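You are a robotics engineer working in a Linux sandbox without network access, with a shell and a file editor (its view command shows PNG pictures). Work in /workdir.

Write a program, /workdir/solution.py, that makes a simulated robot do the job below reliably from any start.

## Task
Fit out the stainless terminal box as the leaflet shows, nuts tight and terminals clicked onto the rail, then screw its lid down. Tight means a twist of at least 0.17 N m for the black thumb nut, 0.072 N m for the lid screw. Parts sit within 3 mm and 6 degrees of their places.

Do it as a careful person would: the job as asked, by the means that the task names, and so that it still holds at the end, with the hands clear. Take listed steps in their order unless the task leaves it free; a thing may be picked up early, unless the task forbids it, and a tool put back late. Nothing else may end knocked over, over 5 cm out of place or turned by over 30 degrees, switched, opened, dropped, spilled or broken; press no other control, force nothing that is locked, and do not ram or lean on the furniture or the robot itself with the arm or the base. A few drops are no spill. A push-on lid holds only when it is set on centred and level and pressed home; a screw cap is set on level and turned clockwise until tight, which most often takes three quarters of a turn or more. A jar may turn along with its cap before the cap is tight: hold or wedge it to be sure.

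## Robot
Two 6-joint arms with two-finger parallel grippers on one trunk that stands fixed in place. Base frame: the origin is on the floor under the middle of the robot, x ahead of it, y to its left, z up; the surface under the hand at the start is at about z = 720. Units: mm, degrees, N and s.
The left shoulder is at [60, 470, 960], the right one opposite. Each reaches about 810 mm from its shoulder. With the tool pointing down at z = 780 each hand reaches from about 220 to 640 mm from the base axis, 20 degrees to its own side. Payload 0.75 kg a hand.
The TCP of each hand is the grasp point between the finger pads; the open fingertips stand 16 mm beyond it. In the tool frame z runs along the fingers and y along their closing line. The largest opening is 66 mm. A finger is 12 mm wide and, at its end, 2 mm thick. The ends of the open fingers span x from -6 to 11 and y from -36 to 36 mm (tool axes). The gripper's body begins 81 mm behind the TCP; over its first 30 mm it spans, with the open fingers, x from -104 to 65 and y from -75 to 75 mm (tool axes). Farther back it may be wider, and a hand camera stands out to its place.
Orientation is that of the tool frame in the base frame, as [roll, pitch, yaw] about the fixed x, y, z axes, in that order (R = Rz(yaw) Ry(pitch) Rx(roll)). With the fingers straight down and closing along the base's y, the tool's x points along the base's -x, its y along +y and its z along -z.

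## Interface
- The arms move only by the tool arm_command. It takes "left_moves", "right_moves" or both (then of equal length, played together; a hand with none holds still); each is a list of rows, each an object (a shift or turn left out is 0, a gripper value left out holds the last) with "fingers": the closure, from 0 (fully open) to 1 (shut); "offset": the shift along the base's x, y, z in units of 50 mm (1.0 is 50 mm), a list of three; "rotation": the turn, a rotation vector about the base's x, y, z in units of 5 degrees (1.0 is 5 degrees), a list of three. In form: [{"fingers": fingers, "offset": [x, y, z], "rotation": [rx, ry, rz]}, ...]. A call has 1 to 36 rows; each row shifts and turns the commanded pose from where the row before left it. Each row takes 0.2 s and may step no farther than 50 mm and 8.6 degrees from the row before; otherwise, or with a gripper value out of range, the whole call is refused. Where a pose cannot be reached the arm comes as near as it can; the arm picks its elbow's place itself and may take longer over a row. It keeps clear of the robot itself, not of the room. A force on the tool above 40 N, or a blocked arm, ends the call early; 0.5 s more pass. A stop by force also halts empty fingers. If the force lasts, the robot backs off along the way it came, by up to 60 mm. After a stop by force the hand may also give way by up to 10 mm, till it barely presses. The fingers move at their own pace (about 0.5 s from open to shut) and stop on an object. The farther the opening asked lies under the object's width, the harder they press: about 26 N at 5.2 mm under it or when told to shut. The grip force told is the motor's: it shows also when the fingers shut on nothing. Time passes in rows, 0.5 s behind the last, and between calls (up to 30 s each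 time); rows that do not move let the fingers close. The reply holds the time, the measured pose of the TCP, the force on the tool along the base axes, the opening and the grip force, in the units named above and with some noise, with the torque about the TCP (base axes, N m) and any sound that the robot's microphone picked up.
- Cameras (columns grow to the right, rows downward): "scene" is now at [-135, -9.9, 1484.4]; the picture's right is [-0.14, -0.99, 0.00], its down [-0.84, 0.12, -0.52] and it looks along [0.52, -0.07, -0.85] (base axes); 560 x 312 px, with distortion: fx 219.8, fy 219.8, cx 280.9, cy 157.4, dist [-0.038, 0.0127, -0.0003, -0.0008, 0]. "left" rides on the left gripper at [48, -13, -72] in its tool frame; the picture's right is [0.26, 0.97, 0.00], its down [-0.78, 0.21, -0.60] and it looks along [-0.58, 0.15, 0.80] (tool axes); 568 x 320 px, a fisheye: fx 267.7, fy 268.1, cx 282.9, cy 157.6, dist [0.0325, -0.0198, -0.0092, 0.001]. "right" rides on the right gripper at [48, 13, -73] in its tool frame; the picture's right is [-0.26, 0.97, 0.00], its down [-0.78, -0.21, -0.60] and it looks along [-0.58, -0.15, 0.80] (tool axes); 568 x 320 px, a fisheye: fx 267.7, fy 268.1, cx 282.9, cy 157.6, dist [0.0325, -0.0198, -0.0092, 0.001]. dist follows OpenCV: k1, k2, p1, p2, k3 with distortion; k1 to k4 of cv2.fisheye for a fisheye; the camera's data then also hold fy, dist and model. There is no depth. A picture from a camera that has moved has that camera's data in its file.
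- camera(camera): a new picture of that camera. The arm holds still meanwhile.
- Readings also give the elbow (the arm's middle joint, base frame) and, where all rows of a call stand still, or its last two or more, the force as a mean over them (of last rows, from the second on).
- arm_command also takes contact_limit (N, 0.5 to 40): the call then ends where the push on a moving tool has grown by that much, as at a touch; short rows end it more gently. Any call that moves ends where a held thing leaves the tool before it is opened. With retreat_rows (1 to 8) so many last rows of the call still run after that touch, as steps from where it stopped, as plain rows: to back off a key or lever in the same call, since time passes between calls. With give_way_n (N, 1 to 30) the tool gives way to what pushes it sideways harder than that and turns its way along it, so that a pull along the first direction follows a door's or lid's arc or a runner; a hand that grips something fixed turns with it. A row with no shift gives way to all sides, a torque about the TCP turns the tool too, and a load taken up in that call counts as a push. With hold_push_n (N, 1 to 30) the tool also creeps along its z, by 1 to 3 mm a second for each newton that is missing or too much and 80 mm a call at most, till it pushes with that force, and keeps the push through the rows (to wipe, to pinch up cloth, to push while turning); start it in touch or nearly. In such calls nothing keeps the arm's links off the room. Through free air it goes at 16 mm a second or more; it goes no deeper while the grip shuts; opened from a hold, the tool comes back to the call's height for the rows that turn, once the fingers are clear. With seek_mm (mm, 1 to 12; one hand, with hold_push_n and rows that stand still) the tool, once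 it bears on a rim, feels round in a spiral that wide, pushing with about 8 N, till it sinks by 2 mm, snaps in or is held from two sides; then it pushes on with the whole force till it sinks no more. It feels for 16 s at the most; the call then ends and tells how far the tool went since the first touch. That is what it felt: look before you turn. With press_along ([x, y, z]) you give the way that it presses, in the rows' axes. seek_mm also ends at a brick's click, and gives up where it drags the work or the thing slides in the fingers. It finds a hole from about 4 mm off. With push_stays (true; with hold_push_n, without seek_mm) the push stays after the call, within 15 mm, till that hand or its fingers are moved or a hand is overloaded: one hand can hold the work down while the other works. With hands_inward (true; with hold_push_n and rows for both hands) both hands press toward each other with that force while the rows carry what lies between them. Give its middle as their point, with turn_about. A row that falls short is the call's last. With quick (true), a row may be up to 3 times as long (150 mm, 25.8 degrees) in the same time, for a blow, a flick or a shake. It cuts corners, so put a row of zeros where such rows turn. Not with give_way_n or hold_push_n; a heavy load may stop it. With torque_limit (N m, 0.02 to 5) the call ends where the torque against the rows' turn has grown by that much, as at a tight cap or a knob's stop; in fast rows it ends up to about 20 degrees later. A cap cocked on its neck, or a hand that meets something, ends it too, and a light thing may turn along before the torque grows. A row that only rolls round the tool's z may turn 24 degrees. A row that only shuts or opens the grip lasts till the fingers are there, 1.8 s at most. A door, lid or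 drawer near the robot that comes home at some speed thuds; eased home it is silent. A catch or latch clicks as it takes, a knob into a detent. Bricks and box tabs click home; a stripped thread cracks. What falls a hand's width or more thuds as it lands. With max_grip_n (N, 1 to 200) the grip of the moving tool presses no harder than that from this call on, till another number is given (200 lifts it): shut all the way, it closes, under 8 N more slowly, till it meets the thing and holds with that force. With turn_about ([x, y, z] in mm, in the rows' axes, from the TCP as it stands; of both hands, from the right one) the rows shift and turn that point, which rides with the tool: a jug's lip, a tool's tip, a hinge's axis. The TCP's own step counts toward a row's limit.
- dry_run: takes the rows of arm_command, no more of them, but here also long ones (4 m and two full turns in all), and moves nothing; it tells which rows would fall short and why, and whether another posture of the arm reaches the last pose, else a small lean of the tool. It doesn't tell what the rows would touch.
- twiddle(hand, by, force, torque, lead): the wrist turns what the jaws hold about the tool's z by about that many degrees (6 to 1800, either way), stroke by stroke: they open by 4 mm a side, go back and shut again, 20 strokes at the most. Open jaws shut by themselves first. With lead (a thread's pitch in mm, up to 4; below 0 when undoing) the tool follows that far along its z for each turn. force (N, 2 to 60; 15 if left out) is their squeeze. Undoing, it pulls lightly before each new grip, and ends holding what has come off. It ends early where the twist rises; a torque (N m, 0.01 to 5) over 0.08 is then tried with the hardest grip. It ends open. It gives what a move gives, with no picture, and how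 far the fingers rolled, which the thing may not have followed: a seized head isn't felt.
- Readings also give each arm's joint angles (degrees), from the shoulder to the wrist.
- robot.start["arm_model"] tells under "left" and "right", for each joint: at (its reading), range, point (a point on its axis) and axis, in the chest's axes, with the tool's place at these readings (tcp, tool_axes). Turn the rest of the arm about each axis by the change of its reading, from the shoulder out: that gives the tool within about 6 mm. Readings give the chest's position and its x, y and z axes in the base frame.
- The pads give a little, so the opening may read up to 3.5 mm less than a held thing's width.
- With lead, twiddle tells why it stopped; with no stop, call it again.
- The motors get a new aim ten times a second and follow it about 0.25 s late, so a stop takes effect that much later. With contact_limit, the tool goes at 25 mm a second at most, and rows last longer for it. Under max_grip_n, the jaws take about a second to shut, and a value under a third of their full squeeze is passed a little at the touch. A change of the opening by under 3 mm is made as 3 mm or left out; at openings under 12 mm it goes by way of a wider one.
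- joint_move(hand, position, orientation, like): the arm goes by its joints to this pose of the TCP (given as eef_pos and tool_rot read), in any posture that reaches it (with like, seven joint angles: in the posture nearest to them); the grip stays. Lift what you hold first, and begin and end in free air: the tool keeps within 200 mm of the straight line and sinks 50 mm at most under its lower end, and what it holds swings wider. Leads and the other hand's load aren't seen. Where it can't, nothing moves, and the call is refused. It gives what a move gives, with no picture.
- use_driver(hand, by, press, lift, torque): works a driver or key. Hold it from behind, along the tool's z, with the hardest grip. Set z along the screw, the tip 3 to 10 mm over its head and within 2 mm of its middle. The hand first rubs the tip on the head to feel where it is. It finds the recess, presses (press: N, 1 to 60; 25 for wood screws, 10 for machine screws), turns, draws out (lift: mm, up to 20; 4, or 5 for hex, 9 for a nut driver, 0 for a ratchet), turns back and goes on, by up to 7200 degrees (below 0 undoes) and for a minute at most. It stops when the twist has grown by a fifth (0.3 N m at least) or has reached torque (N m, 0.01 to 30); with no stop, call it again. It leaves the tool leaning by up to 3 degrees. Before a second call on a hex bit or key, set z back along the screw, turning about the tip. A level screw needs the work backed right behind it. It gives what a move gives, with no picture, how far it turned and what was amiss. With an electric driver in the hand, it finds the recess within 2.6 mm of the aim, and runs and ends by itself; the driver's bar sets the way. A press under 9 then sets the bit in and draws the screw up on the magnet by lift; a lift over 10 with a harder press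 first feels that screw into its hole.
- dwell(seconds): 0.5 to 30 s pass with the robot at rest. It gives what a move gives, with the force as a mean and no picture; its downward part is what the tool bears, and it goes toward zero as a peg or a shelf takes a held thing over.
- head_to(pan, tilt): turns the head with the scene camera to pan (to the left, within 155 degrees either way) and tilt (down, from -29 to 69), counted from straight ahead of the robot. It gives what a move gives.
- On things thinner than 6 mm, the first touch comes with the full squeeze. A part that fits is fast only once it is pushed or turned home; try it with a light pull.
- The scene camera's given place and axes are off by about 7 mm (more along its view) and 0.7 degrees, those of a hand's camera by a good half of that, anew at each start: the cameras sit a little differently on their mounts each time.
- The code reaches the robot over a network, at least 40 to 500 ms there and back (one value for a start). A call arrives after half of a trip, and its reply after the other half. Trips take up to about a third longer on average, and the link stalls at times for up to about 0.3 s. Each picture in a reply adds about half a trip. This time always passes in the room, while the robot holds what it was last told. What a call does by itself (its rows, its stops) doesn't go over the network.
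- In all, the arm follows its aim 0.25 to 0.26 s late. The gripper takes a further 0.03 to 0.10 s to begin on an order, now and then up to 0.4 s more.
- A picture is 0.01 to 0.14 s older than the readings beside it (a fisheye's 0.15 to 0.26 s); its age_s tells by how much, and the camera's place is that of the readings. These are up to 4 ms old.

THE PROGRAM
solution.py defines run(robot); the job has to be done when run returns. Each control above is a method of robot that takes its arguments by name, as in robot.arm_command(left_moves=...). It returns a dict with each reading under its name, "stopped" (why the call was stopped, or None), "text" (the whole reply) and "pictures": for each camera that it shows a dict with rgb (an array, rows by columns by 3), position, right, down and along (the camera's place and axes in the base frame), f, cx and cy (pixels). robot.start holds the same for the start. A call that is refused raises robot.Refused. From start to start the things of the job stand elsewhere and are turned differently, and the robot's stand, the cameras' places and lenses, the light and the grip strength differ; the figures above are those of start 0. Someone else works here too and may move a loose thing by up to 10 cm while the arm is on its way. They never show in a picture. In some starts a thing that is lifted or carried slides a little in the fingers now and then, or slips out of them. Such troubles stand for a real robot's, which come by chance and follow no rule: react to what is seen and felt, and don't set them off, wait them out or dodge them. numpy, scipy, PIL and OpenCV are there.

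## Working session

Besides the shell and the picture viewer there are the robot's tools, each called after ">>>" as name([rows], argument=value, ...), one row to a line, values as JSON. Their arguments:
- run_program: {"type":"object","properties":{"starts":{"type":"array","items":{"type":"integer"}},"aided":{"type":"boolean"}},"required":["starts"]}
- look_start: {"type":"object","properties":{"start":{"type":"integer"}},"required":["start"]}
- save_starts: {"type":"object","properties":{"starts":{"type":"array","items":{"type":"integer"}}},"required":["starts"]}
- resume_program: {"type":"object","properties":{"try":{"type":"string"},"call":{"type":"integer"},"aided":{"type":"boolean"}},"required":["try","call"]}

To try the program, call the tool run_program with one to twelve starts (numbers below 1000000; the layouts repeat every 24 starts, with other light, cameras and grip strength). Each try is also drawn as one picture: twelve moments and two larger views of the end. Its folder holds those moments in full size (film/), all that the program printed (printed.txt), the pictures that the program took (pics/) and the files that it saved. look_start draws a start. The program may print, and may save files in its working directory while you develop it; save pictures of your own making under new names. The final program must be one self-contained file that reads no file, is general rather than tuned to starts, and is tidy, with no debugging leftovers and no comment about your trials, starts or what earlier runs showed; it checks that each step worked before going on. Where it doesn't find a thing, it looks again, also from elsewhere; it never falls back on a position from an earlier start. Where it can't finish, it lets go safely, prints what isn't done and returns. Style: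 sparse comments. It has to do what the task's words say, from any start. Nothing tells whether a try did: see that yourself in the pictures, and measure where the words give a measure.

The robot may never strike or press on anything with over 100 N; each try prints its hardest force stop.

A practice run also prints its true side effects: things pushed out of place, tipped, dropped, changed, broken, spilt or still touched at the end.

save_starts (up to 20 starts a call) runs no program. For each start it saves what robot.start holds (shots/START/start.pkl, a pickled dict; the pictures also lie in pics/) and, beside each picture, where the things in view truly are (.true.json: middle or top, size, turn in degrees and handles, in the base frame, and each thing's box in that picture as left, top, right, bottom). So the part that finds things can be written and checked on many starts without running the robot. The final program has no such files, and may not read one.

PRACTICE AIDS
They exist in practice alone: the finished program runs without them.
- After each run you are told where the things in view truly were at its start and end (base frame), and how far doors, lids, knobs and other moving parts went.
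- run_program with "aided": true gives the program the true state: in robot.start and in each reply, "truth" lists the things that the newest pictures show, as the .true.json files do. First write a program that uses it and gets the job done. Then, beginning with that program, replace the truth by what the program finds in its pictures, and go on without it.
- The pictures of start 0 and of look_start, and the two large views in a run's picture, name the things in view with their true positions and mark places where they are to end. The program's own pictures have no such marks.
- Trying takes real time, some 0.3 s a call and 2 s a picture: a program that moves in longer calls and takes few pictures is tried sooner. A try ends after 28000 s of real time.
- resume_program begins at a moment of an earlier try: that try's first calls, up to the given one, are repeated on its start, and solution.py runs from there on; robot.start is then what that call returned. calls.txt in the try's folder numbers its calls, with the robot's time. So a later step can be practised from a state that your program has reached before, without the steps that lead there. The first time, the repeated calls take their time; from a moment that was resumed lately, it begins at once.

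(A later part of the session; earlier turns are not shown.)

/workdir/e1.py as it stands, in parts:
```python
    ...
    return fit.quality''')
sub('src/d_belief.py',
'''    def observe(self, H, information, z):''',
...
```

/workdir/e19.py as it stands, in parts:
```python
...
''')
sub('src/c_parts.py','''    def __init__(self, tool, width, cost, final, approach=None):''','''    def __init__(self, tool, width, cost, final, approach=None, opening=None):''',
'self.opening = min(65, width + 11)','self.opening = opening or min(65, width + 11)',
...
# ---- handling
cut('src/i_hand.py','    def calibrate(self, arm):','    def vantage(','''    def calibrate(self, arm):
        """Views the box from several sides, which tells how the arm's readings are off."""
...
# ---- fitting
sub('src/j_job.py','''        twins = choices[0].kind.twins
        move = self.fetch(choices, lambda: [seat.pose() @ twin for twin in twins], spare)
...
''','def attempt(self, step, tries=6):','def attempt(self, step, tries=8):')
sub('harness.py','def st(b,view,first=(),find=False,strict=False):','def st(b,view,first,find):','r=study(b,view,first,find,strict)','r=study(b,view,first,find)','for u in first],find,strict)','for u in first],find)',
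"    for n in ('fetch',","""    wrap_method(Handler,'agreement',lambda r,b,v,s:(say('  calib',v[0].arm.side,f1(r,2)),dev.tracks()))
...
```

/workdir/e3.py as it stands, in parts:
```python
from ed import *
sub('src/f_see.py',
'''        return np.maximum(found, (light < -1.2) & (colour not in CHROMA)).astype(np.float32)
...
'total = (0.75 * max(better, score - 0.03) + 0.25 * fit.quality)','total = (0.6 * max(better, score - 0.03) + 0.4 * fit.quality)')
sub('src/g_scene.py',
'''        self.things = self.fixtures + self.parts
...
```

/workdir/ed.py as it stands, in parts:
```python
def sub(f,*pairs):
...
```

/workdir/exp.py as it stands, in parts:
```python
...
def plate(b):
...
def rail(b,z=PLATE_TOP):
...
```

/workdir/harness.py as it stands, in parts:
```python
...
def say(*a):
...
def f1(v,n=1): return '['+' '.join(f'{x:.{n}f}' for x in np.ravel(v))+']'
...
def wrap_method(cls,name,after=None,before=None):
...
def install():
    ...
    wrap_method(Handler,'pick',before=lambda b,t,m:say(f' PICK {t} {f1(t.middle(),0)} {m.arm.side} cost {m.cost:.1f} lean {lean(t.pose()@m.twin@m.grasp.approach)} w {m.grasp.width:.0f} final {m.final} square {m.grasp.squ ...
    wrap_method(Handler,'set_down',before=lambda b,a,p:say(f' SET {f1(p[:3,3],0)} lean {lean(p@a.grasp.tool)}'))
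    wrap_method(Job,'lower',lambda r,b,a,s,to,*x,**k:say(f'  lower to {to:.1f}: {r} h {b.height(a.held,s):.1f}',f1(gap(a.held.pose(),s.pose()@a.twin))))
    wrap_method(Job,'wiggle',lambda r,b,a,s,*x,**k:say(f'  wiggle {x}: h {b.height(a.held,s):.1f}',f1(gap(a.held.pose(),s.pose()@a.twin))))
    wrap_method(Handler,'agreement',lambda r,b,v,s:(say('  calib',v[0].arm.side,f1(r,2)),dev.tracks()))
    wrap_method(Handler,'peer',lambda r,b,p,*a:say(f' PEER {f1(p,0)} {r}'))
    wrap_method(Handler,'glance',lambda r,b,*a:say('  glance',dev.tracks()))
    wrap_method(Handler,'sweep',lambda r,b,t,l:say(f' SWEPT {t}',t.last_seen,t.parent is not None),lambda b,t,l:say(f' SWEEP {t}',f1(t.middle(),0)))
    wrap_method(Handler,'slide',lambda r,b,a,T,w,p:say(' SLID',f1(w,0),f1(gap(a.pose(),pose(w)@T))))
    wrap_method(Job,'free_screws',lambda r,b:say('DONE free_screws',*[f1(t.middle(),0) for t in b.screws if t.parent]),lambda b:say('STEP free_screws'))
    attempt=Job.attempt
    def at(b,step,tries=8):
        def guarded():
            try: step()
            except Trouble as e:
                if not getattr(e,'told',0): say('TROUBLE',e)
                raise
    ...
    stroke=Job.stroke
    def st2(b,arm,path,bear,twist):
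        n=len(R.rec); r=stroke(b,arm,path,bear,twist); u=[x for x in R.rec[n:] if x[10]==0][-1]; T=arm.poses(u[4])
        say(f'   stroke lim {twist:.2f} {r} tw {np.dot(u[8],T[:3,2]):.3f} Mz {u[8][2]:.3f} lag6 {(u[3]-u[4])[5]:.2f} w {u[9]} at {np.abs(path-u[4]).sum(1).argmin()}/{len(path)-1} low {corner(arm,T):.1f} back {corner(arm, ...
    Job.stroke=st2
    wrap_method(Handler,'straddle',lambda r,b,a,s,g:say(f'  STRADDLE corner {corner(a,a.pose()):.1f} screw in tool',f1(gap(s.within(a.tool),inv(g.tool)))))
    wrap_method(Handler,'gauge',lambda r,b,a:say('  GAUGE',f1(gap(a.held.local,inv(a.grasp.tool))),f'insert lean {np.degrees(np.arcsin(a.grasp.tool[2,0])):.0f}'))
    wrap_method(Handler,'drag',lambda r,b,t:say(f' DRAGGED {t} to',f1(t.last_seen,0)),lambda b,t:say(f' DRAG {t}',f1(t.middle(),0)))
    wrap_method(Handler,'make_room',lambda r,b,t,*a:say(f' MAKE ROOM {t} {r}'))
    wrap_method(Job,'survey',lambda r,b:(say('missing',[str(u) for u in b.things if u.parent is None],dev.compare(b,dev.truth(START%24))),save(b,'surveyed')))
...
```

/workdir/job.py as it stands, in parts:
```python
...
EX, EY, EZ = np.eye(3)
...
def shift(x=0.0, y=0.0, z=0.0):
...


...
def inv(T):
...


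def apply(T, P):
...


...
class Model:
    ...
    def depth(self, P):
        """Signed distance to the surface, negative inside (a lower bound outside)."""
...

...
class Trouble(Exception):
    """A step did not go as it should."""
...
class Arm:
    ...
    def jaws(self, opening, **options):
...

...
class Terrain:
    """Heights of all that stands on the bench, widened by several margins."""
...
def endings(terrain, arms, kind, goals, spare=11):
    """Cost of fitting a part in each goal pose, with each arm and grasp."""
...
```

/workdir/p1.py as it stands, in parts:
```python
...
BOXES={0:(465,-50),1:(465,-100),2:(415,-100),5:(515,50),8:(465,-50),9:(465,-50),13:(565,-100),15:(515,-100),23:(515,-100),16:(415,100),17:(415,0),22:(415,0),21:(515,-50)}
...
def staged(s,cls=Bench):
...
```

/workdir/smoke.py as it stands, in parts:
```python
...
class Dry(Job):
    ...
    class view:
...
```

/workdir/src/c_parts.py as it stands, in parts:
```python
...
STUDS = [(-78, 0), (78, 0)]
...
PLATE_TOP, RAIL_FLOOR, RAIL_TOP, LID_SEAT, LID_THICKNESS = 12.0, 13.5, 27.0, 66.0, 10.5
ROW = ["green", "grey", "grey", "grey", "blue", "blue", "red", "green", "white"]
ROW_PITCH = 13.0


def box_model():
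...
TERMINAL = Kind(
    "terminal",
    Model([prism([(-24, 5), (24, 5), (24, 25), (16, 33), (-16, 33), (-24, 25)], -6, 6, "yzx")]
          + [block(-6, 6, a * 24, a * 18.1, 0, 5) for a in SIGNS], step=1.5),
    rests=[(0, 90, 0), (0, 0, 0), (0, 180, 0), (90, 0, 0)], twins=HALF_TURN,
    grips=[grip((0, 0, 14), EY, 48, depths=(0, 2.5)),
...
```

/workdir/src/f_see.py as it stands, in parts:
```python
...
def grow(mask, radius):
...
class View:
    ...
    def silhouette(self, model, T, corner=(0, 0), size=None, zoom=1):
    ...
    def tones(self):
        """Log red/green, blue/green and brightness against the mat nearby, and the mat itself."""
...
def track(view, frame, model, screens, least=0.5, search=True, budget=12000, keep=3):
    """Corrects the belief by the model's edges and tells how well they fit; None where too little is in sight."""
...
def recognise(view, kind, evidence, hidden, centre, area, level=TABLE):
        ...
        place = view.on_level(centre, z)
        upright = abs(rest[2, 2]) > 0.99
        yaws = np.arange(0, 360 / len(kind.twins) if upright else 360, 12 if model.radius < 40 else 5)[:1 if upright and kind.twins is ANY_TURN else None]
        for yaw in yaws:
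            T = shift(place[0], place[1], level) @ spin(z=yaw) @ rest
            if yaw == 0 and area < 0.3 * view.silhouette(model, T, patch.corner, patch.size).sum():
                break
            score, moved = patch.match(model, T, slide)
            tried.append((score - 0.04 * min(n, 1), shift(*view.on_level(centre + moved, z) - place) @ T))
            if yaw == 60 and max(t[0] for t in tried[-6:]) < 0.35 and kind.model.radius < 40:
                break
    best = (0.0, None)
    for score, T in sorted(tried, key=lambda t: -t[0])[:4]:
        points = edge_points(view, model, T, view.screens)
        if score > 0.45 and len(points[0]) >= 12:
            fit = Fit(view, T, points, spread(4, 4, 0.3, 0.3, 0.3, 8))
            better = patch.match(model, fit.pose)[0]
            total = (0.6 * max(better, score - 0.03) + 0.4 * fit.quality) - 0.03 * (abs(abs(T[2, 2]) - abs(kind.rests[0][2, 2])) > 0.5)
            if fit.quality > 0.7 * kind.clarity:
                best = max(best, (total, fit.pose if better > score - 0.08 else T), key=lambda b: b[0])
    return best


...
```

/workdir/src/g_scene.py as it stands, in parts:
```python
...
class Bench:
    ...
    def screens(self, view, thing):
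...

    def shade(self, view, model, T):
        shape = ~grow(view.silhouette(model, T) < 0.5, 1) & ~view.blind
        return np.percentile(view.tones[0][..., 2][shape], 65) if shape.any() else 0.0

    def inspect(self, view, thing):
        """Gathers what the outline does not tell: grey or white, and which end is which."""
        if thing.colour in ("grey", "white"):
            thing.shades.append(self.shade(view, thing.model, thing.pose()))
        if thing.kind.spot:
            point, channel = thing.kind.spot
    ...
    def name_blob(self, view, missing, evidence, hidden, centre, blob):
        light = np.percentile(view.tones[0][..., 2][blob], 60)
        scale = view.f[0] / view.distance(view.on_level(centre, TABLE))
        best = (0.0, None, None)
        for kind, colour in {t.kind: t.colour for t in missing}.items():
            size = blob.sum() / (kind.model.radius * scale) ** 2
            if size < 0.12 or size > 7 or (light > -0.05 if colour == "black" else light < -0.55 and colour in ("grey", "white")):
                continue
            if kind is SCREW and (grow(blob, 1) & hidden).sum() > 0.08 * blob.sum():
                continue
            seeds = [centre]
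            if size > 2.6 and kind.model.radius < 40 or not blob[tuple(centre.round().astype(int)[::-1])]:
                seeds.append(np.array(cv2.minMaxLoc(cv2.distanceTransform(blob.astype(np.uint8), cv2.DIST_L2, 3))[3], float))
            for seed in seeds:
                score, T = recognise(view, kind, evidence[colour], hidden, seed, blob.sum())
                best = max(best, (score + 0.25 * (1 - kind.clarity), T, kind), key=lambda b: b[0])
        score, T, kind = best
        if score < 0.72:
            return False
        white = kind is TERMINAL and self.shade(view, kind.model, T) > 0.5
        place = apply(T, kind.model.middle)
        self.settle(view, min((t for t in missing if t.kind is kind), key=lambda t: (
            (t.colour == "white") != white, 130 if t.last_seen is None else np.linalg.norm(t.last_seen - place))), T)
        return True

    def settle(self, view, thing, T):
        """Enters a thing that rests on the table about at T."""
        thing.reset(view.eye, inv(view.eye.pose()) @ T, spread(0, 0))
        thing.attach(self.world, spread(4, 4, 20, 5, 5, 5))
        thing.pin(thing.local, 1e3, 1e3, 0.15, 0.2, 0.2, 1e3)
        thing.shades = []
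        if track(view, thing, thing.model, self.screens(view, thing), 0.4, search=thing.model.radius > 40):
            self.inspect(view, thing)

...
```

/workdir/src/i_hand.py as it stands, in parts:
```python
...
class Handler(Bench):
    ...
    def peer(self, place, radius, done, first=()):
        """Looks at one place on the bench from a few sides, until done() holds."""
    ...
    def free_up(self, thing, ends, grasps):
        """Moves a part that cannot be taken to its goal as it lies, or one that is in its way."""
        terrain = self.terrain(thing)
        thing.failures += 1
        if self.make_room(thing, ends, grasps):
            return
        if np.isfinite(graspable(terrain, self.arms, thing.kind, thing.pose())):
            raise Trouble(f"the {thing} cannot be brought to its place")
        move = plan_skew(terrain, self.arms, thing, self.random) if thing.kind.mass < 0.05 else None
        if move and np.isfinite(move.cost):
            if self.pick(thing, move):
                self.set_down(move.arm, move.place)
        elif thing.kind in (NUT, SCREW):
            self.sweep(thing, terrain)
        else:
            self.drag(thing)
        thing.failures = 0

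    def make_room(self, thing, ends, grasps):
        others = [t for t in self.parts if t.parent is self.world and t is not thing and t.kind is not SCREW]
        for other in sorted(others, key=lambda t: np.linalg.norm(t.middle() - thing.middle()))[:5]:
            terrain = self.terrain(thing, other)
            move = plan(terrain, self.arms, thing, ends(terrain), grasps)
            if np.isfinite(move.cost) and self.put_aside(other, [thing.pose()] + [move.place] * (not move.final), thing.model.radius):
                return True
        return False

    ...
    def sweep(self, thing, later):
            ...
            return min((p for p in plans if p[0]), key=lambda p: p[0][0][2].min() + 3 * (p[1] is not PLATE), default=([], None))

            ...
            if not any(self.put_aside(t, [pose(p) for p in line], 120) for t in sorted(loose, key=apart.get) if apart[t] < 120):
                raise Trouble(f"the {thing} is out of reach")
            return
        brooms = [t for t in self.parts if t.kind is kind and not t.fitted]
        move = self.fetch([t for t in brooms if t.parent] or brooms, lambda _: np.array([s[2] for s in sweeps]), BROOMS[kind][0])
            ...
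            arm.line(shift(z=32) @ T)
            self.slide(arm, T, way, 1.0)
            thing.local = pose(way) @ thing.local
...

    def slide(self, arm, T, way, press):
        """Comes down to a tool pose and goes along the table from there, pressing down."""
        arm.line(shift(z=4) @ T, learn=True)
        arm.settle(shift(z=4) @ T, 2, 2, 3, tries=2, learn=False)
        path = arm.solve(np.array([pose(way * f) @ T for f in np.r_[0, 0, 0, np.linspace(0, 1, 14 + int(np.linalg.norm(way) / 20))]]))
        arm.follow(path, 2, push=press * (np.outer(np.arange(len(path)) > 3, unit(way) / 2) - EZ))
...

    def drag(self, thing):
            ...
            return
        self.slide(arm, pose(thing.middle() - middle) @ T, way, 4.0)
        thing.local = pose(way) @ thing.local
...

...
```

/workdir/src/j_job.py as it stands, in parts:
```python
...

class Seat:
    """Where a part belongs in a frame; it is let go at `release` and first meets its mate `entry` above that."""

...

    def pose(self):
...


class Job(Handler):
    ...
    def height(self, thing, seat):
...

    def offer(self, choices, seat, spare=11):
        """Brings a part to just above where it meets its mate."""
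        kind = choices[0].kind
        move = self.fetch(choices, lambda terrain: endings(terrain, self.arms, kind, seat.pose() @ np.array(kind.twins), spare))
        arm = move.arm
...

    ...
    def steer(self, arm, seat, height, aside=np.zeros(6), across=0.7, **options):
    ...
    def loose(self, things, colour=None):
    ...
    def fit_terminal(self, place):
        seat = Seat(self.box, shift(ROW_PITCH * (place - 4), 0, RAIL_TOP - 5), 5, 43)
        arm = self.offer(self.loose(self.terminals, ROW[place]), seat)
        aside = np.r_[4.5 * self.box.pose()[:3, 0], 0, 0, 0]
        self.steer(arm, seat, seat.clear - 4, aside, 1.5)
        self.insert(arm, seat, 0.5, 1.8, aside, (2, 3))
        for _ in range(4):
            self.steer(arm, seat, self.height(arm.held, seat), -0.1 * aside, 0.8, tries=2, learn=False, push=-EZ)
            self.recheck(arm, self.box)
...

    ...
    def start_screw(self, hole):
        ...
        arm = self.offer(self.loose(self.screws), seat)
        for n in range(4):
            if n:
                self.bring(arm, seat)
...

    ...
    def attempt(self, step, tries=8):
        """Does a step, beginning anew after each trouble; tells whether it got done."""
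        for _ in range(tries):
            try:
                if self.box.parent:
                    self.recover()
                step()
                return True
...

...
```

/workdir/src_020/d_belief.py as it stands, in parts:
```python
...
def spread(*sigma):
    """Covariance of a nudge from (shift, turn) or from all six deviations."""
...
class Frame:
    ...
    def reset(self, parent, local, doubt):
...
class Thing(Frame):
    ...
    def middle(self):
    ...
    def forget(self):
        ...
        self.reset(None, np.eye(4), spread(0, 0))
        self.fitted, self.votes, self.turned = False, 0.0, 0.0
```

View /workdir/v/a.png

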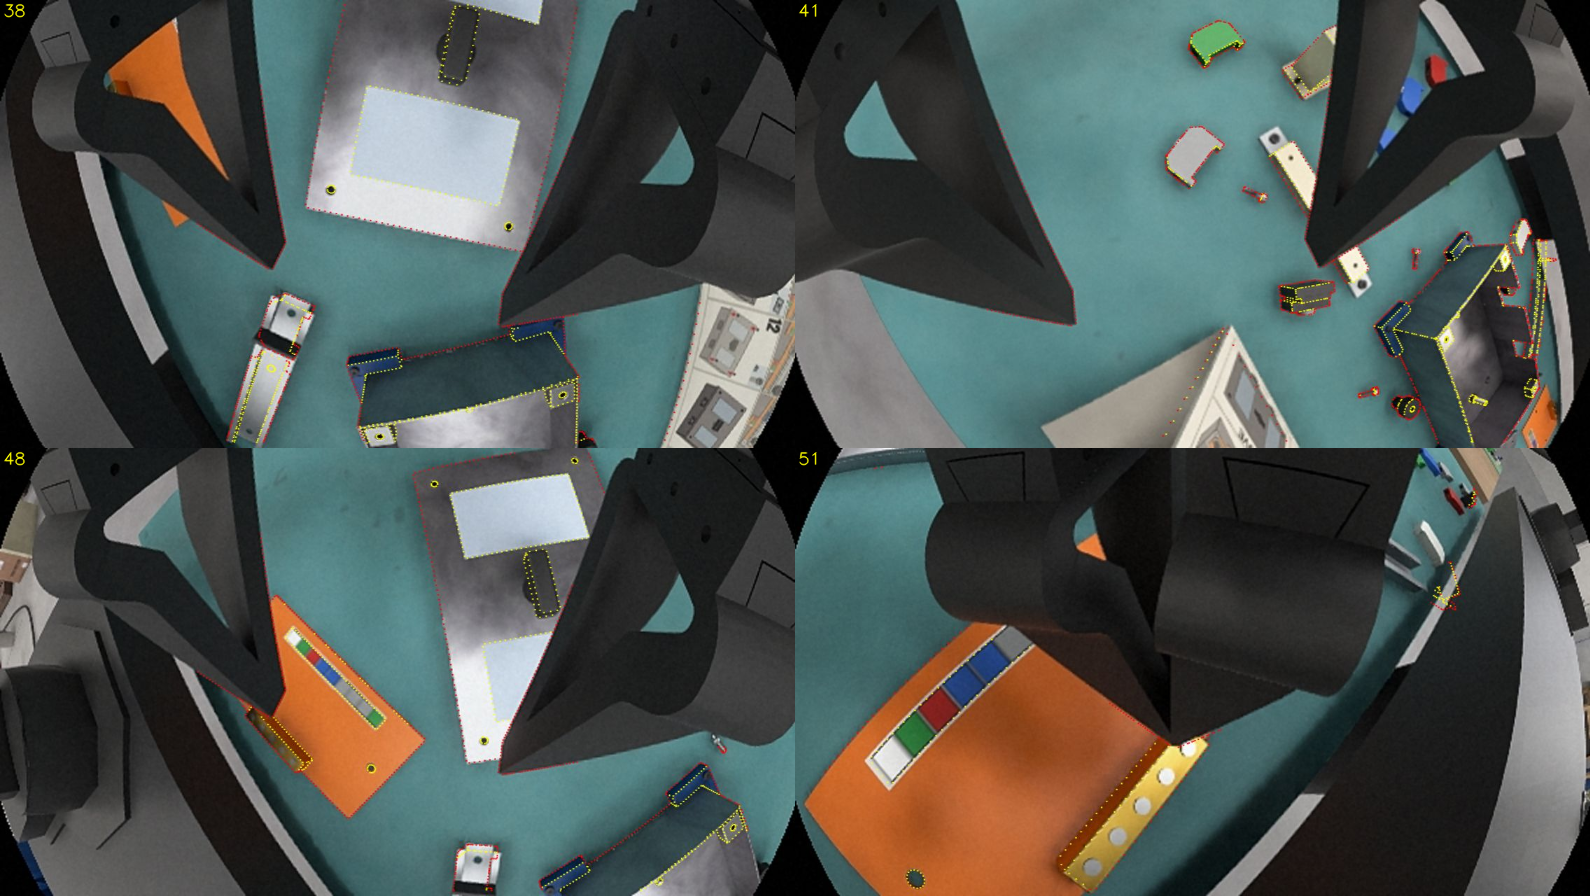

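```bash
cd /workdir && grep -E "stroke lim|TROUBLE|STROKE|DONE tight" runs/021_start61/log.txt | sed -E 's/ +stroke lim//; s/True/T/g; s/False/F/g' > /tmp/s61.txt; n=$(grep -n "TROUBLE in tighten_nut" /tmp/s61.txt | cut -d: -f1); sed -n "$((n-14)),$((n+3))p" /tmp/s61.txt | cut -c1-110; echo ...; n=$(grep -n "DONE tighten_nut (-78" /tmp/s61.txt | cut -d: -f1); sed -n "$((n-12)),$((n))p" /tmp/s61.txt | cut -c1-110; echo ...;  n=$(grep -n "DONE tighten_screw" /tmp/s61.txt | cut -d: -f1); sed -n "$((n-76)),$((n))p" /tmp/s61.txt | awk 'NR%3==0' | cut -c1-110; grep -A12 -B3 "^1770 3598  STROKE" runs/021_start61/log.txt | grep -v TRUE | cut -c1-150; grep TRUE runs/021_start61/log.txt | tail -8 | grep -o "lid screw[^|]*" | tr '\n' ' '
```

```text
419 979 0.00 (T, F) tw 0.032 Mz 0.060 lag6 0.67 w 21.3 at 3/3 low 37.8 back 36.6
421 984 0.00 (T, F) tw 0.094 Mz 0.070 lag6 0.12 w 22.4 at 3/3 low 36.7 back 37.7
423 988 0.00 (T, F) tw 0.133 Mz 0.050 lag6 0.58 w 21.3 at 3/3 low 37.4 back 36.1
425 992 0.00 (T, F) tw -0.118 Mz 0.090 lag6 0.51 w 21.3 at 3/3 low 36.8 back 36.7
427 997 0.00 (T, F) tw 0.036 Mz 0.030 lag6 0.18 w 22.0 at 3/3 low 37.0 back 37.1
429 1001 0.00 (T, F) tw -0.001 Mz 0.080 lag6 0.01 w 21.3 at 3/3 low 37.1 back 37.5
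431 1005 0.00 (F, F) tw -0.001 Mz 0.020 lag6 0.91 w 0.0 at 3/3 low 42.3 back 36.8
434 1011 0.00 (T, F) tw 0.070 Mz 0.070 lag6 0.48 w 21.7 at 3/3 low 37.3 back 37.3
436 1015 0.00 (T, F) tw -0.023 Mz -0.010 lag6 -0.34 w 21.3 at 3/3 low 37.3 back 38.6
438 1020 0.00 (T, F) tw -0.036 Mz 0.100 lag6 0.02 w 21.3 at 3/3 low 38.6 back 37.5
440 1024 0.00 (F, F) tw -0.009 Mz 0.070 lag6 0.19 w 0.0 at 3/3 low 42.1 back 38.0
445 1031 0.00 (F, F) tw -0.004 Mz -0.040 lag6 14.94 w 0.0 at 1/3 low 42.7 back 36.6
449 1037 0.00 (F, F) tw 0.003 Mz 0.020 lag6 0.85 w 0.0 at 3/3 low 42.0 back 38.3
452 1043 0.00 (F, F) tw 0.018 Mz 0.050 lag6 0.13 w 0.0 at 3/3 low 42.1 back 38.6
454 1045 TROUBLE in tighten_nut : the fingers do not get hold of the thumb nut
456 1048  STROKE right cost 11.8 span 15 gcost 0.0 lean -40
464 1062 0.00 (T, F) tw -0.470 Mz 0.420 lag6 2.11 w 22.8 at 2/2 low 35.1 back 35.0
468 1068 0.00 (T, F) tw -0.465 Mz 0.400 lag6 1.12 w 21.3 at 2/2 low 35.3 back 34.6
...
691 1451 0.12 (T, F) tw -0.192 Mz 0.230 lag6 1.16 w 21.3 at 2/2 low 35.3 back 35.2
696 1459 0.12 (T, T) tw 0.006 Mz 0.040 lag6 1.50 w 21.3 at 2/2 low 35.1 back 34.1
702 1468 0.17 (T, F) tw -0.317 Mz 0.340 lag6 1.45 w 21.3 at 2/2 low 34.5 back 34.1
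707 1476 0.12 (T, T) tw -0.044 Mz 0.070 lag6 0.75 w 21.3 at 2/2 low 34.4 back 34.8
712 1483 0.17 (T, T) tw 0.009 Mz 0.020 lag6 1.19 w 21.3 at 2/2 low 34.2 back 34.4
715 1488 0.17 (T, F) tw -0.354 Mz 0.370 lag6 1.43 w 21.3 at 2/2 low 34.4 back 34.6
720 1496 0.12 (T, T) tw -0.014 Mz -0.160 lag6 1.62 w 21.3 at 2/2 low 34.5 back 33.7
726 1506 0.17 (T, T) tw 0.130 Mz -0.290 lag6 2.87 w 21.3 at 2/2 low 34.2 back 35.4
729 1511 0.17 (T, F) tw -0.300 Mz 0.400 lag6 1.14 w 21.3 at 2/2 low 35.0 back 34.8
734 1519 0.12 (T, T) tw -0.036 Mz -0.140 lag6 1.58 w 21.3 at 2/2 low 35.1 back 33.9
739 1526 0.17 (T, T) tw -0.052 Mz 0.070 lag6 1.19 w 21.3 at 2/2 low 34.2 back 35.1
744 1534 0.17 (T, T) tw 0.027 Mz -0.110 lag6 1.22 w 21.3 at 2/2 low 34.6 back 34.2
745 1536 DONE tighten_nut (-78, 0) lags [0.13 0.24 -0.10 -0.19 0.11 0.10] [0.10 0.26 -0.18 0.17 0.03 0.01]
...
1792 3647 0.00 (T, F) tw 0.005 Mz 0.100 lag6 0.81 w 8.0 at 5/5 low 77.5 back 79.4
1801 3667 0.00 (T, F) tw -0.003 Mz 0.070 lag6 1.25 w 8.0 at 5/5 low 77.4 back 79.6
1809 3686 0.00 (T, F) tw -0.003 Mz 0.060 lag6 0.53 w 8.0 at 5/5 low 77.4 back 80.4
1823 3713 0.00 (T, F) tw -0.019 Mz 0.090 lag6 0.58 w 8.0 at 5/5 low 77.4 back 79.1
1838 3740 0.00 (T, F) tw 0.050 Mz 0.040 lag6 0.22 w 7.6 at 5/5 low 77.5 back 79.8
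1853 3767 0.00 (T, F) tw 0.059 Mz 0.050 lag6 1.20 w 7.6 at 5/5 low 77.5 back 80.5
1868 3795 0.00 (T, F) tw 0.022 Mz 0.050 lag6 0.49 w 7.6 at 5/5 low 77.4 back 81.5
1883 3822 0.00 (T, F) tw -0.022 Mz 0.090 lag6 0.32 w 8.0 at 5/5 low 77.4 back 79.6
1898 3849 0.00 (T, F) tw 0.022 Mz 0.050 lag6 0.33 w 7.2 at 5/5 low 77.5 back 80.2
1913 3876 0.00 (T, F) tw -0.002 Mz 0.050 lag6 0.52 w 7.6 at 5/5 low 77.4 back 80.7
1928 3904 0.00 (F, F) tw 0.013 Mz 0.090 lag6 0.87 w 3.4 at 5/5 low 78.5 back 80.5
1943 3931 0.00 (T, F) tw -0.010 Mz 0.080 lag6 0.01 w 7.6 at 5/5 low 77.4 back 81.1
1955 3955 0.00 (T, F) tw 0.034 Mz 0.040 lag6 0.32 w 8.0 at 5/5 low 77.3 back 80.6
1967 3979 0.00 (T, F) tw 0.005 Mz 0.060 lag6 0.80 w 7.2 at 5/5 low 77.9 back 81.7
1980 4006 0.03 (T, F) tw -0.040 Mz 0.090 lag6 0.47 w 7.6 at 5/5 low 77.5 back 80.4
1996 4037 0.03 (T, F) tw -0.004 Mz 0.070 lag6 0.19 w 7.6 at 5/5 low 78.1 back 80.7
2007 4063 0.03 (T, F) tw -0.011 Mz 0.090 lag6 0.72 w 7.6 at 5/5 low 77.3 back 79.5
2020 4090 0.03 (T, F) tw -0.002 Mz 0.070 lag6 0.42 w 7.6 at 5/5 low 77.5 back 79.6
2037 4123 0.03 (T, F) tw -0.026 Mz 0.090 lag6 0.49 w 8.0 at 5/5 low 77.5 back 79.3
2052 4153 0.03 (T, F) tw 0.013 Mz 0.120 lag6 0.61 w 7.6 at 5/5 low 77.5 back 80.2
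2068 4182 0.03 (T, F) tw -0.000 Mz 0.070 lag6 0.61 w 7.6 at 5/5 low 78.0 back 80.0
2077 4206 0.03 (T, F) tw -0.054 Mz 0.110 lag6 0.72 w 7.6 at 5/5 low 77.6 back 79.2
2089 4233 0.03 (T, F) tw 0.031 Mz 0.060 lag6 0.32 w 7.6 at 5/5 low 77.4 back 78.9
2101 4260 0.03 (T, F) tw -0.007 Mz 0.110 lag6 1.02 w 7.6 at 5/5 low 77.2 back 78.9
2119 4292 0.03 (T, F) tw -0.047 Mz 0.110 lag6 0.89 w 7.6 at 5/5 low 77.4 back 78.5
1770 3598 DONE start_screw (-108, -63) lags [0.00 0.18 -0.05 0.04 -0.09 0.10] [0.27 -0.20 0.37 0.22 -0.24 -0.04]
1770 3598 STATE 1770 
1770 3598 STEP tighten_screw (-108, 63)
1770 3598  STROKE left cost 5.9 span 36 gcost 0.0 lean -45
1771 3606   go l [-44 58 49 29 33 -40] [0.9 -0.3 2.8 -0.3 -0.2 -0.2]
1772 3606   look l 0.1s lid 0.74/6/179 
1773 3608    line [0.6 2.0 1.2 0.2 0.1 -0.1]
1776 3611    settle True [1.1 1.0 0.6 0.6 -0.3 0.5]
1778 3617    stroke lim 0.00 (True, False) tw 0.063 Mz 0.010 lag6 1.06 w 8.0 at 5/5 low 77.4 back 79.3
1778 3617    settle True [1.2 -0.5 0.5 -0.1 -0.1 0.1]
1780 3623    stroke lim 0.00 (True, False) tw 0.023 Mz 0.040 lag6 0.72 w 8.0 at 5/5 low 77.4 back 79.0
1783 3626    settle False [1.5 0.7 3.3 0.5 0.2 0.6]
1785 3632    stroke lim 0.00 (True, False) tw 0.001 Mz 0.070 lag6 1.10 w 8.0 at 5/5 low 77.4 back 80.1
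1785 3632    settle True [1.4 -0.8 1.3 0.1 -0.3 0.0]
1787 3638    stroke lim 0.00 (True, False) tw -0.039 Mz 0.100 lag6 0.10 w 8.0 at 5/5 low 77.8 back 79.1
lid screw [627 8 793] y131 t0 lid screw [628 -208 793] y-160 t0 lid screw [628 -208 793] y-160 t0 lid screw [628 -208 793] y-160 t0 lid screw [628 -208 793] y-160 t0 lid screw [629 -208 793] y-160 t0 lid screw [629 -208 793] y-160 t0 lid screw [628 -208 793] y-160 t0 
```

```bash
cd /workdir && grep -h STROKE runs/021_start*/log.txt | awk '{print $8, $12}' | sort -n | uniq -c | tr '\n' ';'; echo; cat s12.py | head -30
```

```text
      1 15 -40;      1 18 -40;      1 24 -20;      1 30 -35;      1 36 -20;      1 36 -45;      2 48 -10;      1 48 -5;      1 48 10;      3 60 -10;      1 60 -5;      1 96 -20;      2 96 -30;      1 96 -35;      1 96 -5;      1 96 0;      4 120 -20;      1 120 0;      2 120 10;      1 120 20;      2 144 -15;      1 144 10;      1 144 5;      1 180 -10;      1 180 -5;     19 180 0;
from p1 import *
for s in (0,1,2,3,5,11,13,15,16,17,21):
    b=staged(s); out=[]
    b.plate.reset(b.box,shift(z=9),spread(0,0)); b.rail.reset(b.box,shift(z=12),spread(0,0)); b.lid.reset(b.box,shift(z=LID_SEAT),spread(0,0))
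    ter=Terrain(b.fixtures+[b.plate,b.rail],b.box)
    for stud in STUDS:
        r=best_stroke(ter,b.arms,b.box.pose()@shift(*stud,RAIL_FLOOR),NUT_TURNING,31); e=endings(ter,b.arms,NUT,b.box.pose()@shift(*stud,RAIL_FLOOR+6.5)@np.array(NUT.twins),7).min()
        out.append(f'N {r[1].side[0]}{r[3]-r[4]} g{r[2].cost:.0f} l{np.degrees(np.arcsin(r[2].tool[2,0])):.0f} e{e:.0f}')
    ter=Terrain(b.fixtures+[b.lid],b.box)
    for h in LID_HOLES:
        r=best_stroke(ter,b.arms,b.lid.pose()@shift(*h,LID_THICKNESS),SCREW_TURNING,15); out.append(f'S {r[1].side[0]}{r[3]-r[4]} l{np.degrees(np.arcsin(r[2].tool[2,0])):.0f}')
    print(s,BOXES[s],' | '.join(out),flush=True)
```

```bash
cd /workdir && grep TRUE runs/021_start61/log.txt | awk '$1>1770' | grep -o -E "^[0-9]+|lid screw \[62[0-9] [0-9] [^|]*" | tr '\n' ' '; echo; ls runs/021_start61/film; cat runs/021_start61/printed.txt; tail -5 runs/021_start61/log.txt | cut -c1-200;  grep -E "TRUE" runs/021_start61/log.txt | awk '$1>150 && $1<800' | grep -o -E "^[0-9]+|thumb nut \[56[0-9] -2[0-9] [^|]*" | tr '\n' ' '; for s in 48 50 53 54 58 67 69; do echo "== $s"; awk '/STROKE/{n=0;f=0;sp=$8;ln=$12} /stroke lim/{n++; if(!f && /True, True/) f=n} /DONE tighten/{printf "%s span %s lean %s n %d first %d (%.1f turns); ", substr($4,9,1), sp,ln,n,f,f*(sp-6)/360}' runs/021_start$s/log.txt; echo; done
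```

```text
1772 1929 1937 2128 
00_0s.png
01_84s.png
02_218s.png
03_439s.png
04_828s.png
05_1132s.png
06_1395s.png
07_1911s.png
08_2608s.png
09_3213s.png
10_3755s.png
11_4360s.png
the fingers do not get hold of the thumb nut
the lid screw lies badly in the fingers
the lid screw does not go in
A lid screw is turned in as far as the fingers can, but its twist was not felt.
ENDED: SystemExit('time limit')
calls 2139 pics 224 robot 4360s real 6301s cpu 362s
    if time.time()-T0>s.limit: raise SystemExit('time limit')
                               ^^^^^^^^^^^^^^^^^^^^^^^^^^^^^^
SystemExit: time limit

2139 4360 STATE 2139 at the end
159 thumb nut [564 -24 754] y125 t0 365 thumb nut [564 -24 749] y-49 t0 371 thumb nut [564 -24 749] y-37 t0 393 thumb nut [564 -24 749] y180 t0 432 thumb nut [564 -24 748] y-136 t0 441 thumb nut [565 -24 748] y167 t0 446 thumb nut [564 -24 748] y175 t0 450 thumb nut [565 -24 748] y177 t0 453 thumb nut [564 -24 748] y178 t0 458 thumb nut [564 -24 748] y176 t0 589 thumb nut [565 -24 748] y92 t0 750 thumb nut [564 -24 748] y95 t0 761 thumb nut [564 -24 748] y95 t0 763 thumb nut [564 -24 748] y95 t0 773 thumb nut [564 -24 748] y95 t0 == 48
n span 48 lean -10 n 52 first 50 (5.8 turns); n span 120 lean 10 n 21 first 19 (6.0 turns); s span 120 lean -20 n 16 first 13 (4.1 turns); s span 180 lean 0 n 17 first 8 (3.9 turns); s span 180 lean 0 n 14 first 8 (3.9 turns); s span 180 lean 0 n 17 first 8 (3.9 turns); 
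== 50
n span 60 lean -10 n 41 first 39 (5.8 turns); n span 120 lean 20 n 21 first 19 (6.0 turns); s span 120 lean -20 n 26 first 16 (5.1 turns); s span 180 lean 0 n 13 first 9 (4.3 turns); s span 180 lean 0 n 12 first 9 (4.3 turns); s span 180 lean 0 n 18 first 9 (4.3 turns); 
== 53
n span 60 lean -5 n 41 first 39 (5.8 turns); n span 24 lean -20 n 121 first 117 (5.8 turns); s span 144 lean -15 n 16 first 10 (3.8 turns); s span 180 lean 0 n 14 first 8 (3.9 turns); s span 96 lean -35 n 24 first 19 (4.8 turns); s span 180 lean 0 n 14 first 8 (3.9 turns); 
== 54
n span 48 lean -5 n 52 first 50 (5.8 turns); n span 96 lean -5 n 27 first 25 (6.2 turns); s span 180 lean 0 n 11 first 8 (3.9 turns); s span 180 lean 0 n 15 first 8 (3.9 turns); s span 120 lean -20 n 15 first 12 (3.8 turns); s span 180 lean 0 n 15 first 8 (3.9 turns); 
== 58
n span 60 lean -10 n 41 first 39 (5.8 turns); n span 96 lean -20 n 27 first 24 (6.0 turns); s span 180 lean 0 n 12 first 9 (4.3 turns); s span 180 lean 0 n 12 first 9 (4.3 turns); s span 120 lean -20 n 16 first 13 (4.1 turns); s span 180 lean 0 n 14 first 8 (3.9 turns); 
== 67
n span 60 lean -10 n 45 first 39 (5.8 turns); n span 144 lean 5 n 18 first 16 (6.1 turns); s span 180 lean -10 n 12 first 9 (4.3 turns); s span 180 lean 0 n 15 first 9 (4.3 turns); s span 180 lean -5 n 16 first 9 (4.3 turns); s span 180 lean 0 n 15 first 9 (4.3 turns); 
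== 69
n span 36 lean -20 n 74 first 70 (5.8 turns); n span 120 lean 0 n 21 first 19 (6.0 turns); s span 96 lean -30 n 8 first 5 (1.2 turns); s span 180 lean 0 n 11 first 8 (3.9 turns); s span 144 lean -15 n 14 first 11 (4.2 turns); s span 180 lean 0 n 14 first 8 (3.9 turns); 
```

```bash
cd /workdir && cp -r src src_021 && cat > e30.py <<'E'
from ed import *
# grey and white
sub('src/g_scene.py','''    def shade(self, view, model, T):
        shape = ~grow(view.silhouette(model, T) < 0.5, 1) & ~view.blind
        return np.percentile(view.tones[0][..., 2][shape], 65) if shape.any() else 0.0

    def inspect(self, view, thing):
        """Gathers what the outline does not tell: grey or white, and which end is which."""
        if thing.colour in ("grey", "white"):
            thing.shades.append(self.shade(view, thing.model, thing.pose()))
        if thing.kind.spot:''','''    def shade(self, view, thing):
        """Notes how light a pale terminal is that lies flat; the lightest of them is the white one."""
        shape = ~grow(view.silhouette(thing.model, thing.pose()) < 0.5, 1) & ~view.blind
        light = np.percentile(view.tones[0][..., 2][shape], 65) if shape.any() else 0.0
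        if light > 0.05 and abs(thing.pose()[2, 0]) > 0.9:
            thing.shades.append(light)
        pale = [t for t in self.terminals if t.colour in PALE and not t.fitted]
        white = max(pale, key=lambda t: np.percentile(t.shades, 75) if t.shades else 0.42 + 0.02 * (t.colour == "white"))
        for t in pale:
            t.colour = PALE[t is white]

    def inspect(self, view, thing):
        """Gathers what the outline does not tell: grey or white, and which end is which."""
        if thing.colour in PALE:
            self.shade(view, thing)
        if thing.kind.spot:''',
'''light < -0.55 and colour in ("grey", "white")''','''light < -0.55 and colour in PALE''',
'''        white = kind is TERMINAL and self.shade(view, kind.model, T) > 0.5
        place = apply(T, kind.model.middle)
        self.settle(view, min((t for t in missing if t.kind is kind), key=lambda t: (
            (t.colour == "white") != white, 130 if t.last_seen is None else np.linalg.norm(t.last_seen - place))), T)
''','''        place = apply(T, kind.model.middle)
        self.settle(view, min((t for t in missing if t.kind is kind), key=lambda t: 130 if t.last_seen is None else np.linalg.norm(t.last_seen - place)), T)
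''',
'''        thing.shades = []
        if track(view, thing, thing.model, self.screens(view, thing), 0.4, search=thing.model.radius > 40):
''','''        if track(view, thing, thing.model, self.screens(view, thing), 0.4, search=thing.model.radius > 40) or thing.colour in PALE:
''')
sub('src/d_belief.py','self.fitted, self.votes, self.turned = False, 0.0, 0.0','self.fitted, self.shades, self.votes, self.turned = False, [], 0.0, 0.0')
sub('src/c_parts.py','ROW_PITCH = 13.0\n','ROW_PITCH = 13.0\nPALE = ("grey", "white")\n')
# rests
sub('src/f_see.py','''- 0.03 * (abs(abs(T[2, 2]) - abs(kind.rests[0][2, 2])) > 0.5)
''','''- 0.03 * (abs(T[2, 2] - kind.rests[0][2, 2]) > 0.5) - 0.06 * (T[2, 2] < -0.9)
''','tried.append((score - 0.04 * min(n, 1),','tried.append((score - 0.04 * min(n, 1) - 0.03 * (rest[2, 2] < -0.9),')
# second look, firmer drag
sub('src/i_hand.py','raise Trouble(f"the {thing} cannot be brought to its place")','raise self.review(thing, "cannot be brought to its place")',
'''                raise Trouble(f"the {thing} is out of reach")
            return
''','''                raise self.review(thing, "cannot be swept out")
            return
''','''            raise Trouble(f"the {thing} is out of reach")
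        arm.jaws(0)''','''            raise self.review(thing, "is out of reach")
        arm.jaws(0)''',
'''    def make_room(self, thing''','''    def review(self, thing, complaint):
        """Looks anew at a part that seems beyond help, and at the small ones beside it, which may have been mistaken."""
        place, inward = thing.middle(), inv(thing.pose())
        for other in self.parts:
            if other is thing or other.parent is self.world and other.model.radius < 40 and thing.model.depth(apply(inward, other.middle()[None]))[0] < 40:
                other.forget()
        self.peer(place, thing.model.radius + 15, lambda: thing.parent is not None)
        return Trouble(f"the {thing} {complaint}")

    def make_room(self, thing''',
'self.slide(arm, T, way, 1.0)','self.slide(arm, T, way, 1.0, 0.0)',
'''    def slide(self, arm, T, way, press):
        """Comes down to a tool pose and goes along the table from there, pressing down."""''','''    def slide(self, arm, T, way, press, sink):
        """Comes down to a tool pose and goes along the table from there, pressing down and aiming so much deeper."""''',
'np.array([pose(way * f) @ T for f in np.r_[0, 0, 0,','np.array([pose(way * f - sink * EZ) @ T for f in np.r_[0, 0, 0,',
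'@ T, way, 4.0)','@ T, way, 6.0, 3.5)')
sub('src/j_job.py','''    def offer(self, choices, seat, spare=11):''','''    def offer(self, choices, seat, spare=11, extra=0.0):''',
'seat.pose() @ np.array(kind.twins), spare))','seat.pose() @ np.array(kind.twins), spare) + extra)',
'''        arm = self.offer(self.loose(self.terminals, ROW[place]), seat)
        aside = np.r_[4.5 * self.box.pose()[:3, 0], 0, 0, 0]
''','''        # fingers that lean over the neighbour would clamp it as well
        over = np.array([[(twin @ g.tool)[0, 2] * (place > 0) for g in TERMINAL.grasps] * len(self.arms) for twin in TERMINAL.twins])
        arm = self.offer(self.loose(self.terminals, ROW[place]), seat, extra=np.where(over > 0.4, np.inf, 6 * np.maximum(over - 0.1, 0)))
        if arm.held.colour != ROW[place]:
            raise Trouble(f"the terminal in the fingers is {arm.held.colour}")
        along = self.box.pose()[:3, 0]
        aside = np.r_[4.5 * along, 0, 0, 0]
''','''        for _ in range(4):
            self.steer(arm, seat, self.height(arm.held, seat), -0.1 * aside, 0.8, tries=2, learn=False, push=-EZ)''','''        for n in range(4):
            self.steer(arm, seat, self.height(arm.held, seat), -0.1 * aside, 0.8, tries=2, learn=False, push=-EZ - 1.2 * n * along)''',
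'''        for _ in range(tries):
            try:
                if self.box''','''        for _ in range(tries):
            if step != self.park and max(arm.reply["time"] for arm in self.arms) > PATIENCE:
                break
            try:
                if self.box''','''class Seat:''','''PATIENCE = 6000


class Seat:''')
sub('harness.py','lambda r,b,a,T,w,p:say','lambda r,b,a,T,w,p,k:say',"    wrap_method(Handler,'make_room'","    wrap_method(Handler,'review',lambda r,b,t,c:say(f' REVIEWED {t}',t.parent and f1(t.middle(),0)))\n    wrap_method(Handler,'make_room'")
E
python e30.py && sh build.sh && grep -n "def depth" -A5 src/*.py && cat p1.py | head -30 && cat > a4.py <<'E'
from p1 import *
over = np.array([[(twin @ g.tool)[0, 2] for g in TERMINAL.grasps] * 2 for twin in TERMINAL.twins]); extra=np.where(over > 0.4, np.inf, 6 * np.maximum(over - 0.1, 0))
for s in (0,1,2,3,5,11,13,15,16,17,21):
    b=staged(s); out=[]
    b.plate.reset(b.box,shift(z=9),spread(0,0)); b.rail.reset(b.box,shift(z=12),spread(0,0))
    for n,st in zip(b.nuts,STUDS): n.reset(b.box,shift(*st,RAIL_FLOOR),spread(0,0))
    for place,t in enumerate(b.terminals):
        ter=Terrain(b.fixtures+[b.plate,b.rail]+b.nuts+b.terminals[:place],b.box); L=shift(ROW_PITCH * (place - 4), 0, RAIL_TOP - 5)
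        e=endings(ter,b.arms,TERMINAL,b.box.pose()@L@np.array(TERMINAL.twins))+(extra if place else 0); i=np.unravel_index(e.argmin(),e.shape)
        out.append(f'{"rl"[i[1]*2//e.shape[1]]}{np.degrees(np.arcsin(over[i])):.0f}:{e.min():.1f}/{np.isfinite(e).sum()}'); t.reset(b.box,L,spread(0,0))
    print(s,BOXES[s],*out,flush=True)
E
python a4.py
```

```text
src/a_geom.py:144:    def depth(self, P):
src/a_geom.py-145-        """Signed distance to the surface, negative inside (a lower bound outside)."""
src/a_geom.py-146-        d = P @ self.planes[:, :3].T + self.planes[:, 3]
src/a_geom.py-147-        return np.maximum.reduceat(d, self.first, axis=1).min(1)
src/a_geom.py-148-
src/a_geom.py-149-    def creased(self, P, T):
from dev import *
import sys
BOXES={0:(465,-50),1:(465,-100),2:(415,-100),5:(515,50),8:(465,-50),9:(465,-50),13:(565,-100),15:(515,-100),23:(515,-100),16:(415,100),17:(415,0),22:(415,0),21:(515,-50)}
BOXES.update({k:(465,50) for k in (3,4,6,7,10,12)}); BOXES.update({k:(465,0) for k in (11,14,18,19,20)})
LEAF=pickle.load(open('/workdir/leaf.pkl','rb'))
import os; BIG=os.environ.get('BIG')
def staged(s,cls=Bench):
    b=cls(Fake(s)); x,y=BOXES[s%24]; Z=spread(0,0)
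    b.box.reset(b.world,shift(x,y,TABLE)@spin(z=-90),Z); b.leaflet.reset(b.world,shift(x,y,0)@LEAF.get(s%24,shift(240,0,TABLE)),Z)
    b.strip.reset(b.world,shift(x+80,y-265,TABLE)@spin(z=-90),Z); b.stand.reset(b.world,shift(x,y-385,TABLE),Z)
    for t in truth(s):
        n=NAME.get(t['name'],t['name']); c=[u for u in b.parts if str(u)==n and u.parent is None]
        if c:
            u=c[0]; rest=u.kind.rests[1 if u.kind is TERMINAL and t['tilt']<45 else 0]
            u.reset(b.world,shift(*t['centre'][:2],TABLE)@spin(z=t['yaw'])@rest,Z)
    return b
def seats(b):
    yield b.plate,shift(z=22)@spin(x=7)
    yield b.rail,shift(z=12)
    for n,(x,y) in zip(b.nuts,STUDS): yield n,shift(x,y,13.5)
    for i,t in enumerate(b.terminals): yield t,shift(-52+13*i,0,22)
    for e,x in zip(b.entries,NOTCHES): yield e,shift(x,-76.25,39.5)
    yield b.lid,shift(z=64.5)
if __name__=='__main__':
  for s in map(int,sys.argv[1:]):
    b=staged(s); t0=time.time(); out=[]
    for th,L in seats(b):
        if th.parent is None: continue
        if BIG and th.kind.mass<.05: th.local=b.box.pose()@L; continue
        goals=[b.box.pose()@L@w for w in th.kind.twins]; txt=''
0 (465, -50) r-20:1.1/52 r-10:0.6/34 r-10:0.3/32 r-10:0.3/42 r0:0.1/32 r0:0.0/36 r0:0.0/40 r0:0.0/38 r0:0.0/40
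1 (465, -100) r0:0.2/44 r0:0.0/32 r0:0.0/40 r0:0.0/44 r0:0.0/40 r0:0.0/52 r0:0.0/48 r0:0.0/46 r0:0.0/44
2 (415, -100) r0:0.0/64 r0:0.0/52 r0:0.0/56 r0:0.0/52 r0:0.0/48 r0:0.0/52 r0:0.0/48 r0:0.0/46 r0:0.0/44
3 (465, 50) l0:0.0/44 l0:0.0/36 l0:0.0/36 l0:0.0/36 l0:0.1/32 l10:1.0/42 l10:1.0/32 r-20:1.1/32 r-20:1.1/36
5 (515, 50) l0:0.2/28 l10:1.0/24 l10:1.0/16 l10:1.4/16 l10:2.7/16 l20:5.8/12 l20:6.4/12 r-30:4.0/10 r-30:6.4/4
11 (465, 0) l0:0.0/44 l0:1.0/36 l10:1.0/36 r-20:1.1/36 r-20:1.1/40 r-10:0.5/36 r-10:0.3/36 r-10:0.3/34 r0:0.0/28
13 (565, -100) r-40:8.3/8 r-30:6.0/8 r-30:4.9/8 r-20:2.8/20 r-20:1.7/16 r-20:1.3/24 r-20:1.1/24 r-10:0.6/22 r-10:0.3/24
15 (515, -100) r-20:1.1/30 r-10:0.8/24 r-10:0.3/24 r-10:0.3/36 r-10:0.3/32 r0:0.0/36 r0:0.0/40 r0:0.0/38 r0:0.0/36
16 (415, 100) l0:0.0/56 l0:0.0/48 l0:0.0/48 l0:0.0/56 l0:0.0/52 l0:0.0/52 l0:0.0/56 l0:0.0/50 l0:0.0/48
17 (415, 0) l0:0.0/62 l0:0.0/56 l0:0.0/52 l0:0.1/56 r-10:0.3/56 r0:0.1/56 r0:0.0/52 r0:0.0/54 r0:0.0/46
21 (515, -50) r-30:5.1/20 r-20:3.6/12 r-20:2.0/16 r-20:1.3/20 r-20:1.1/24 r-10:0.7/28 r-10:0.3/24 r-10:0.3/30 r0:0.3/28
```

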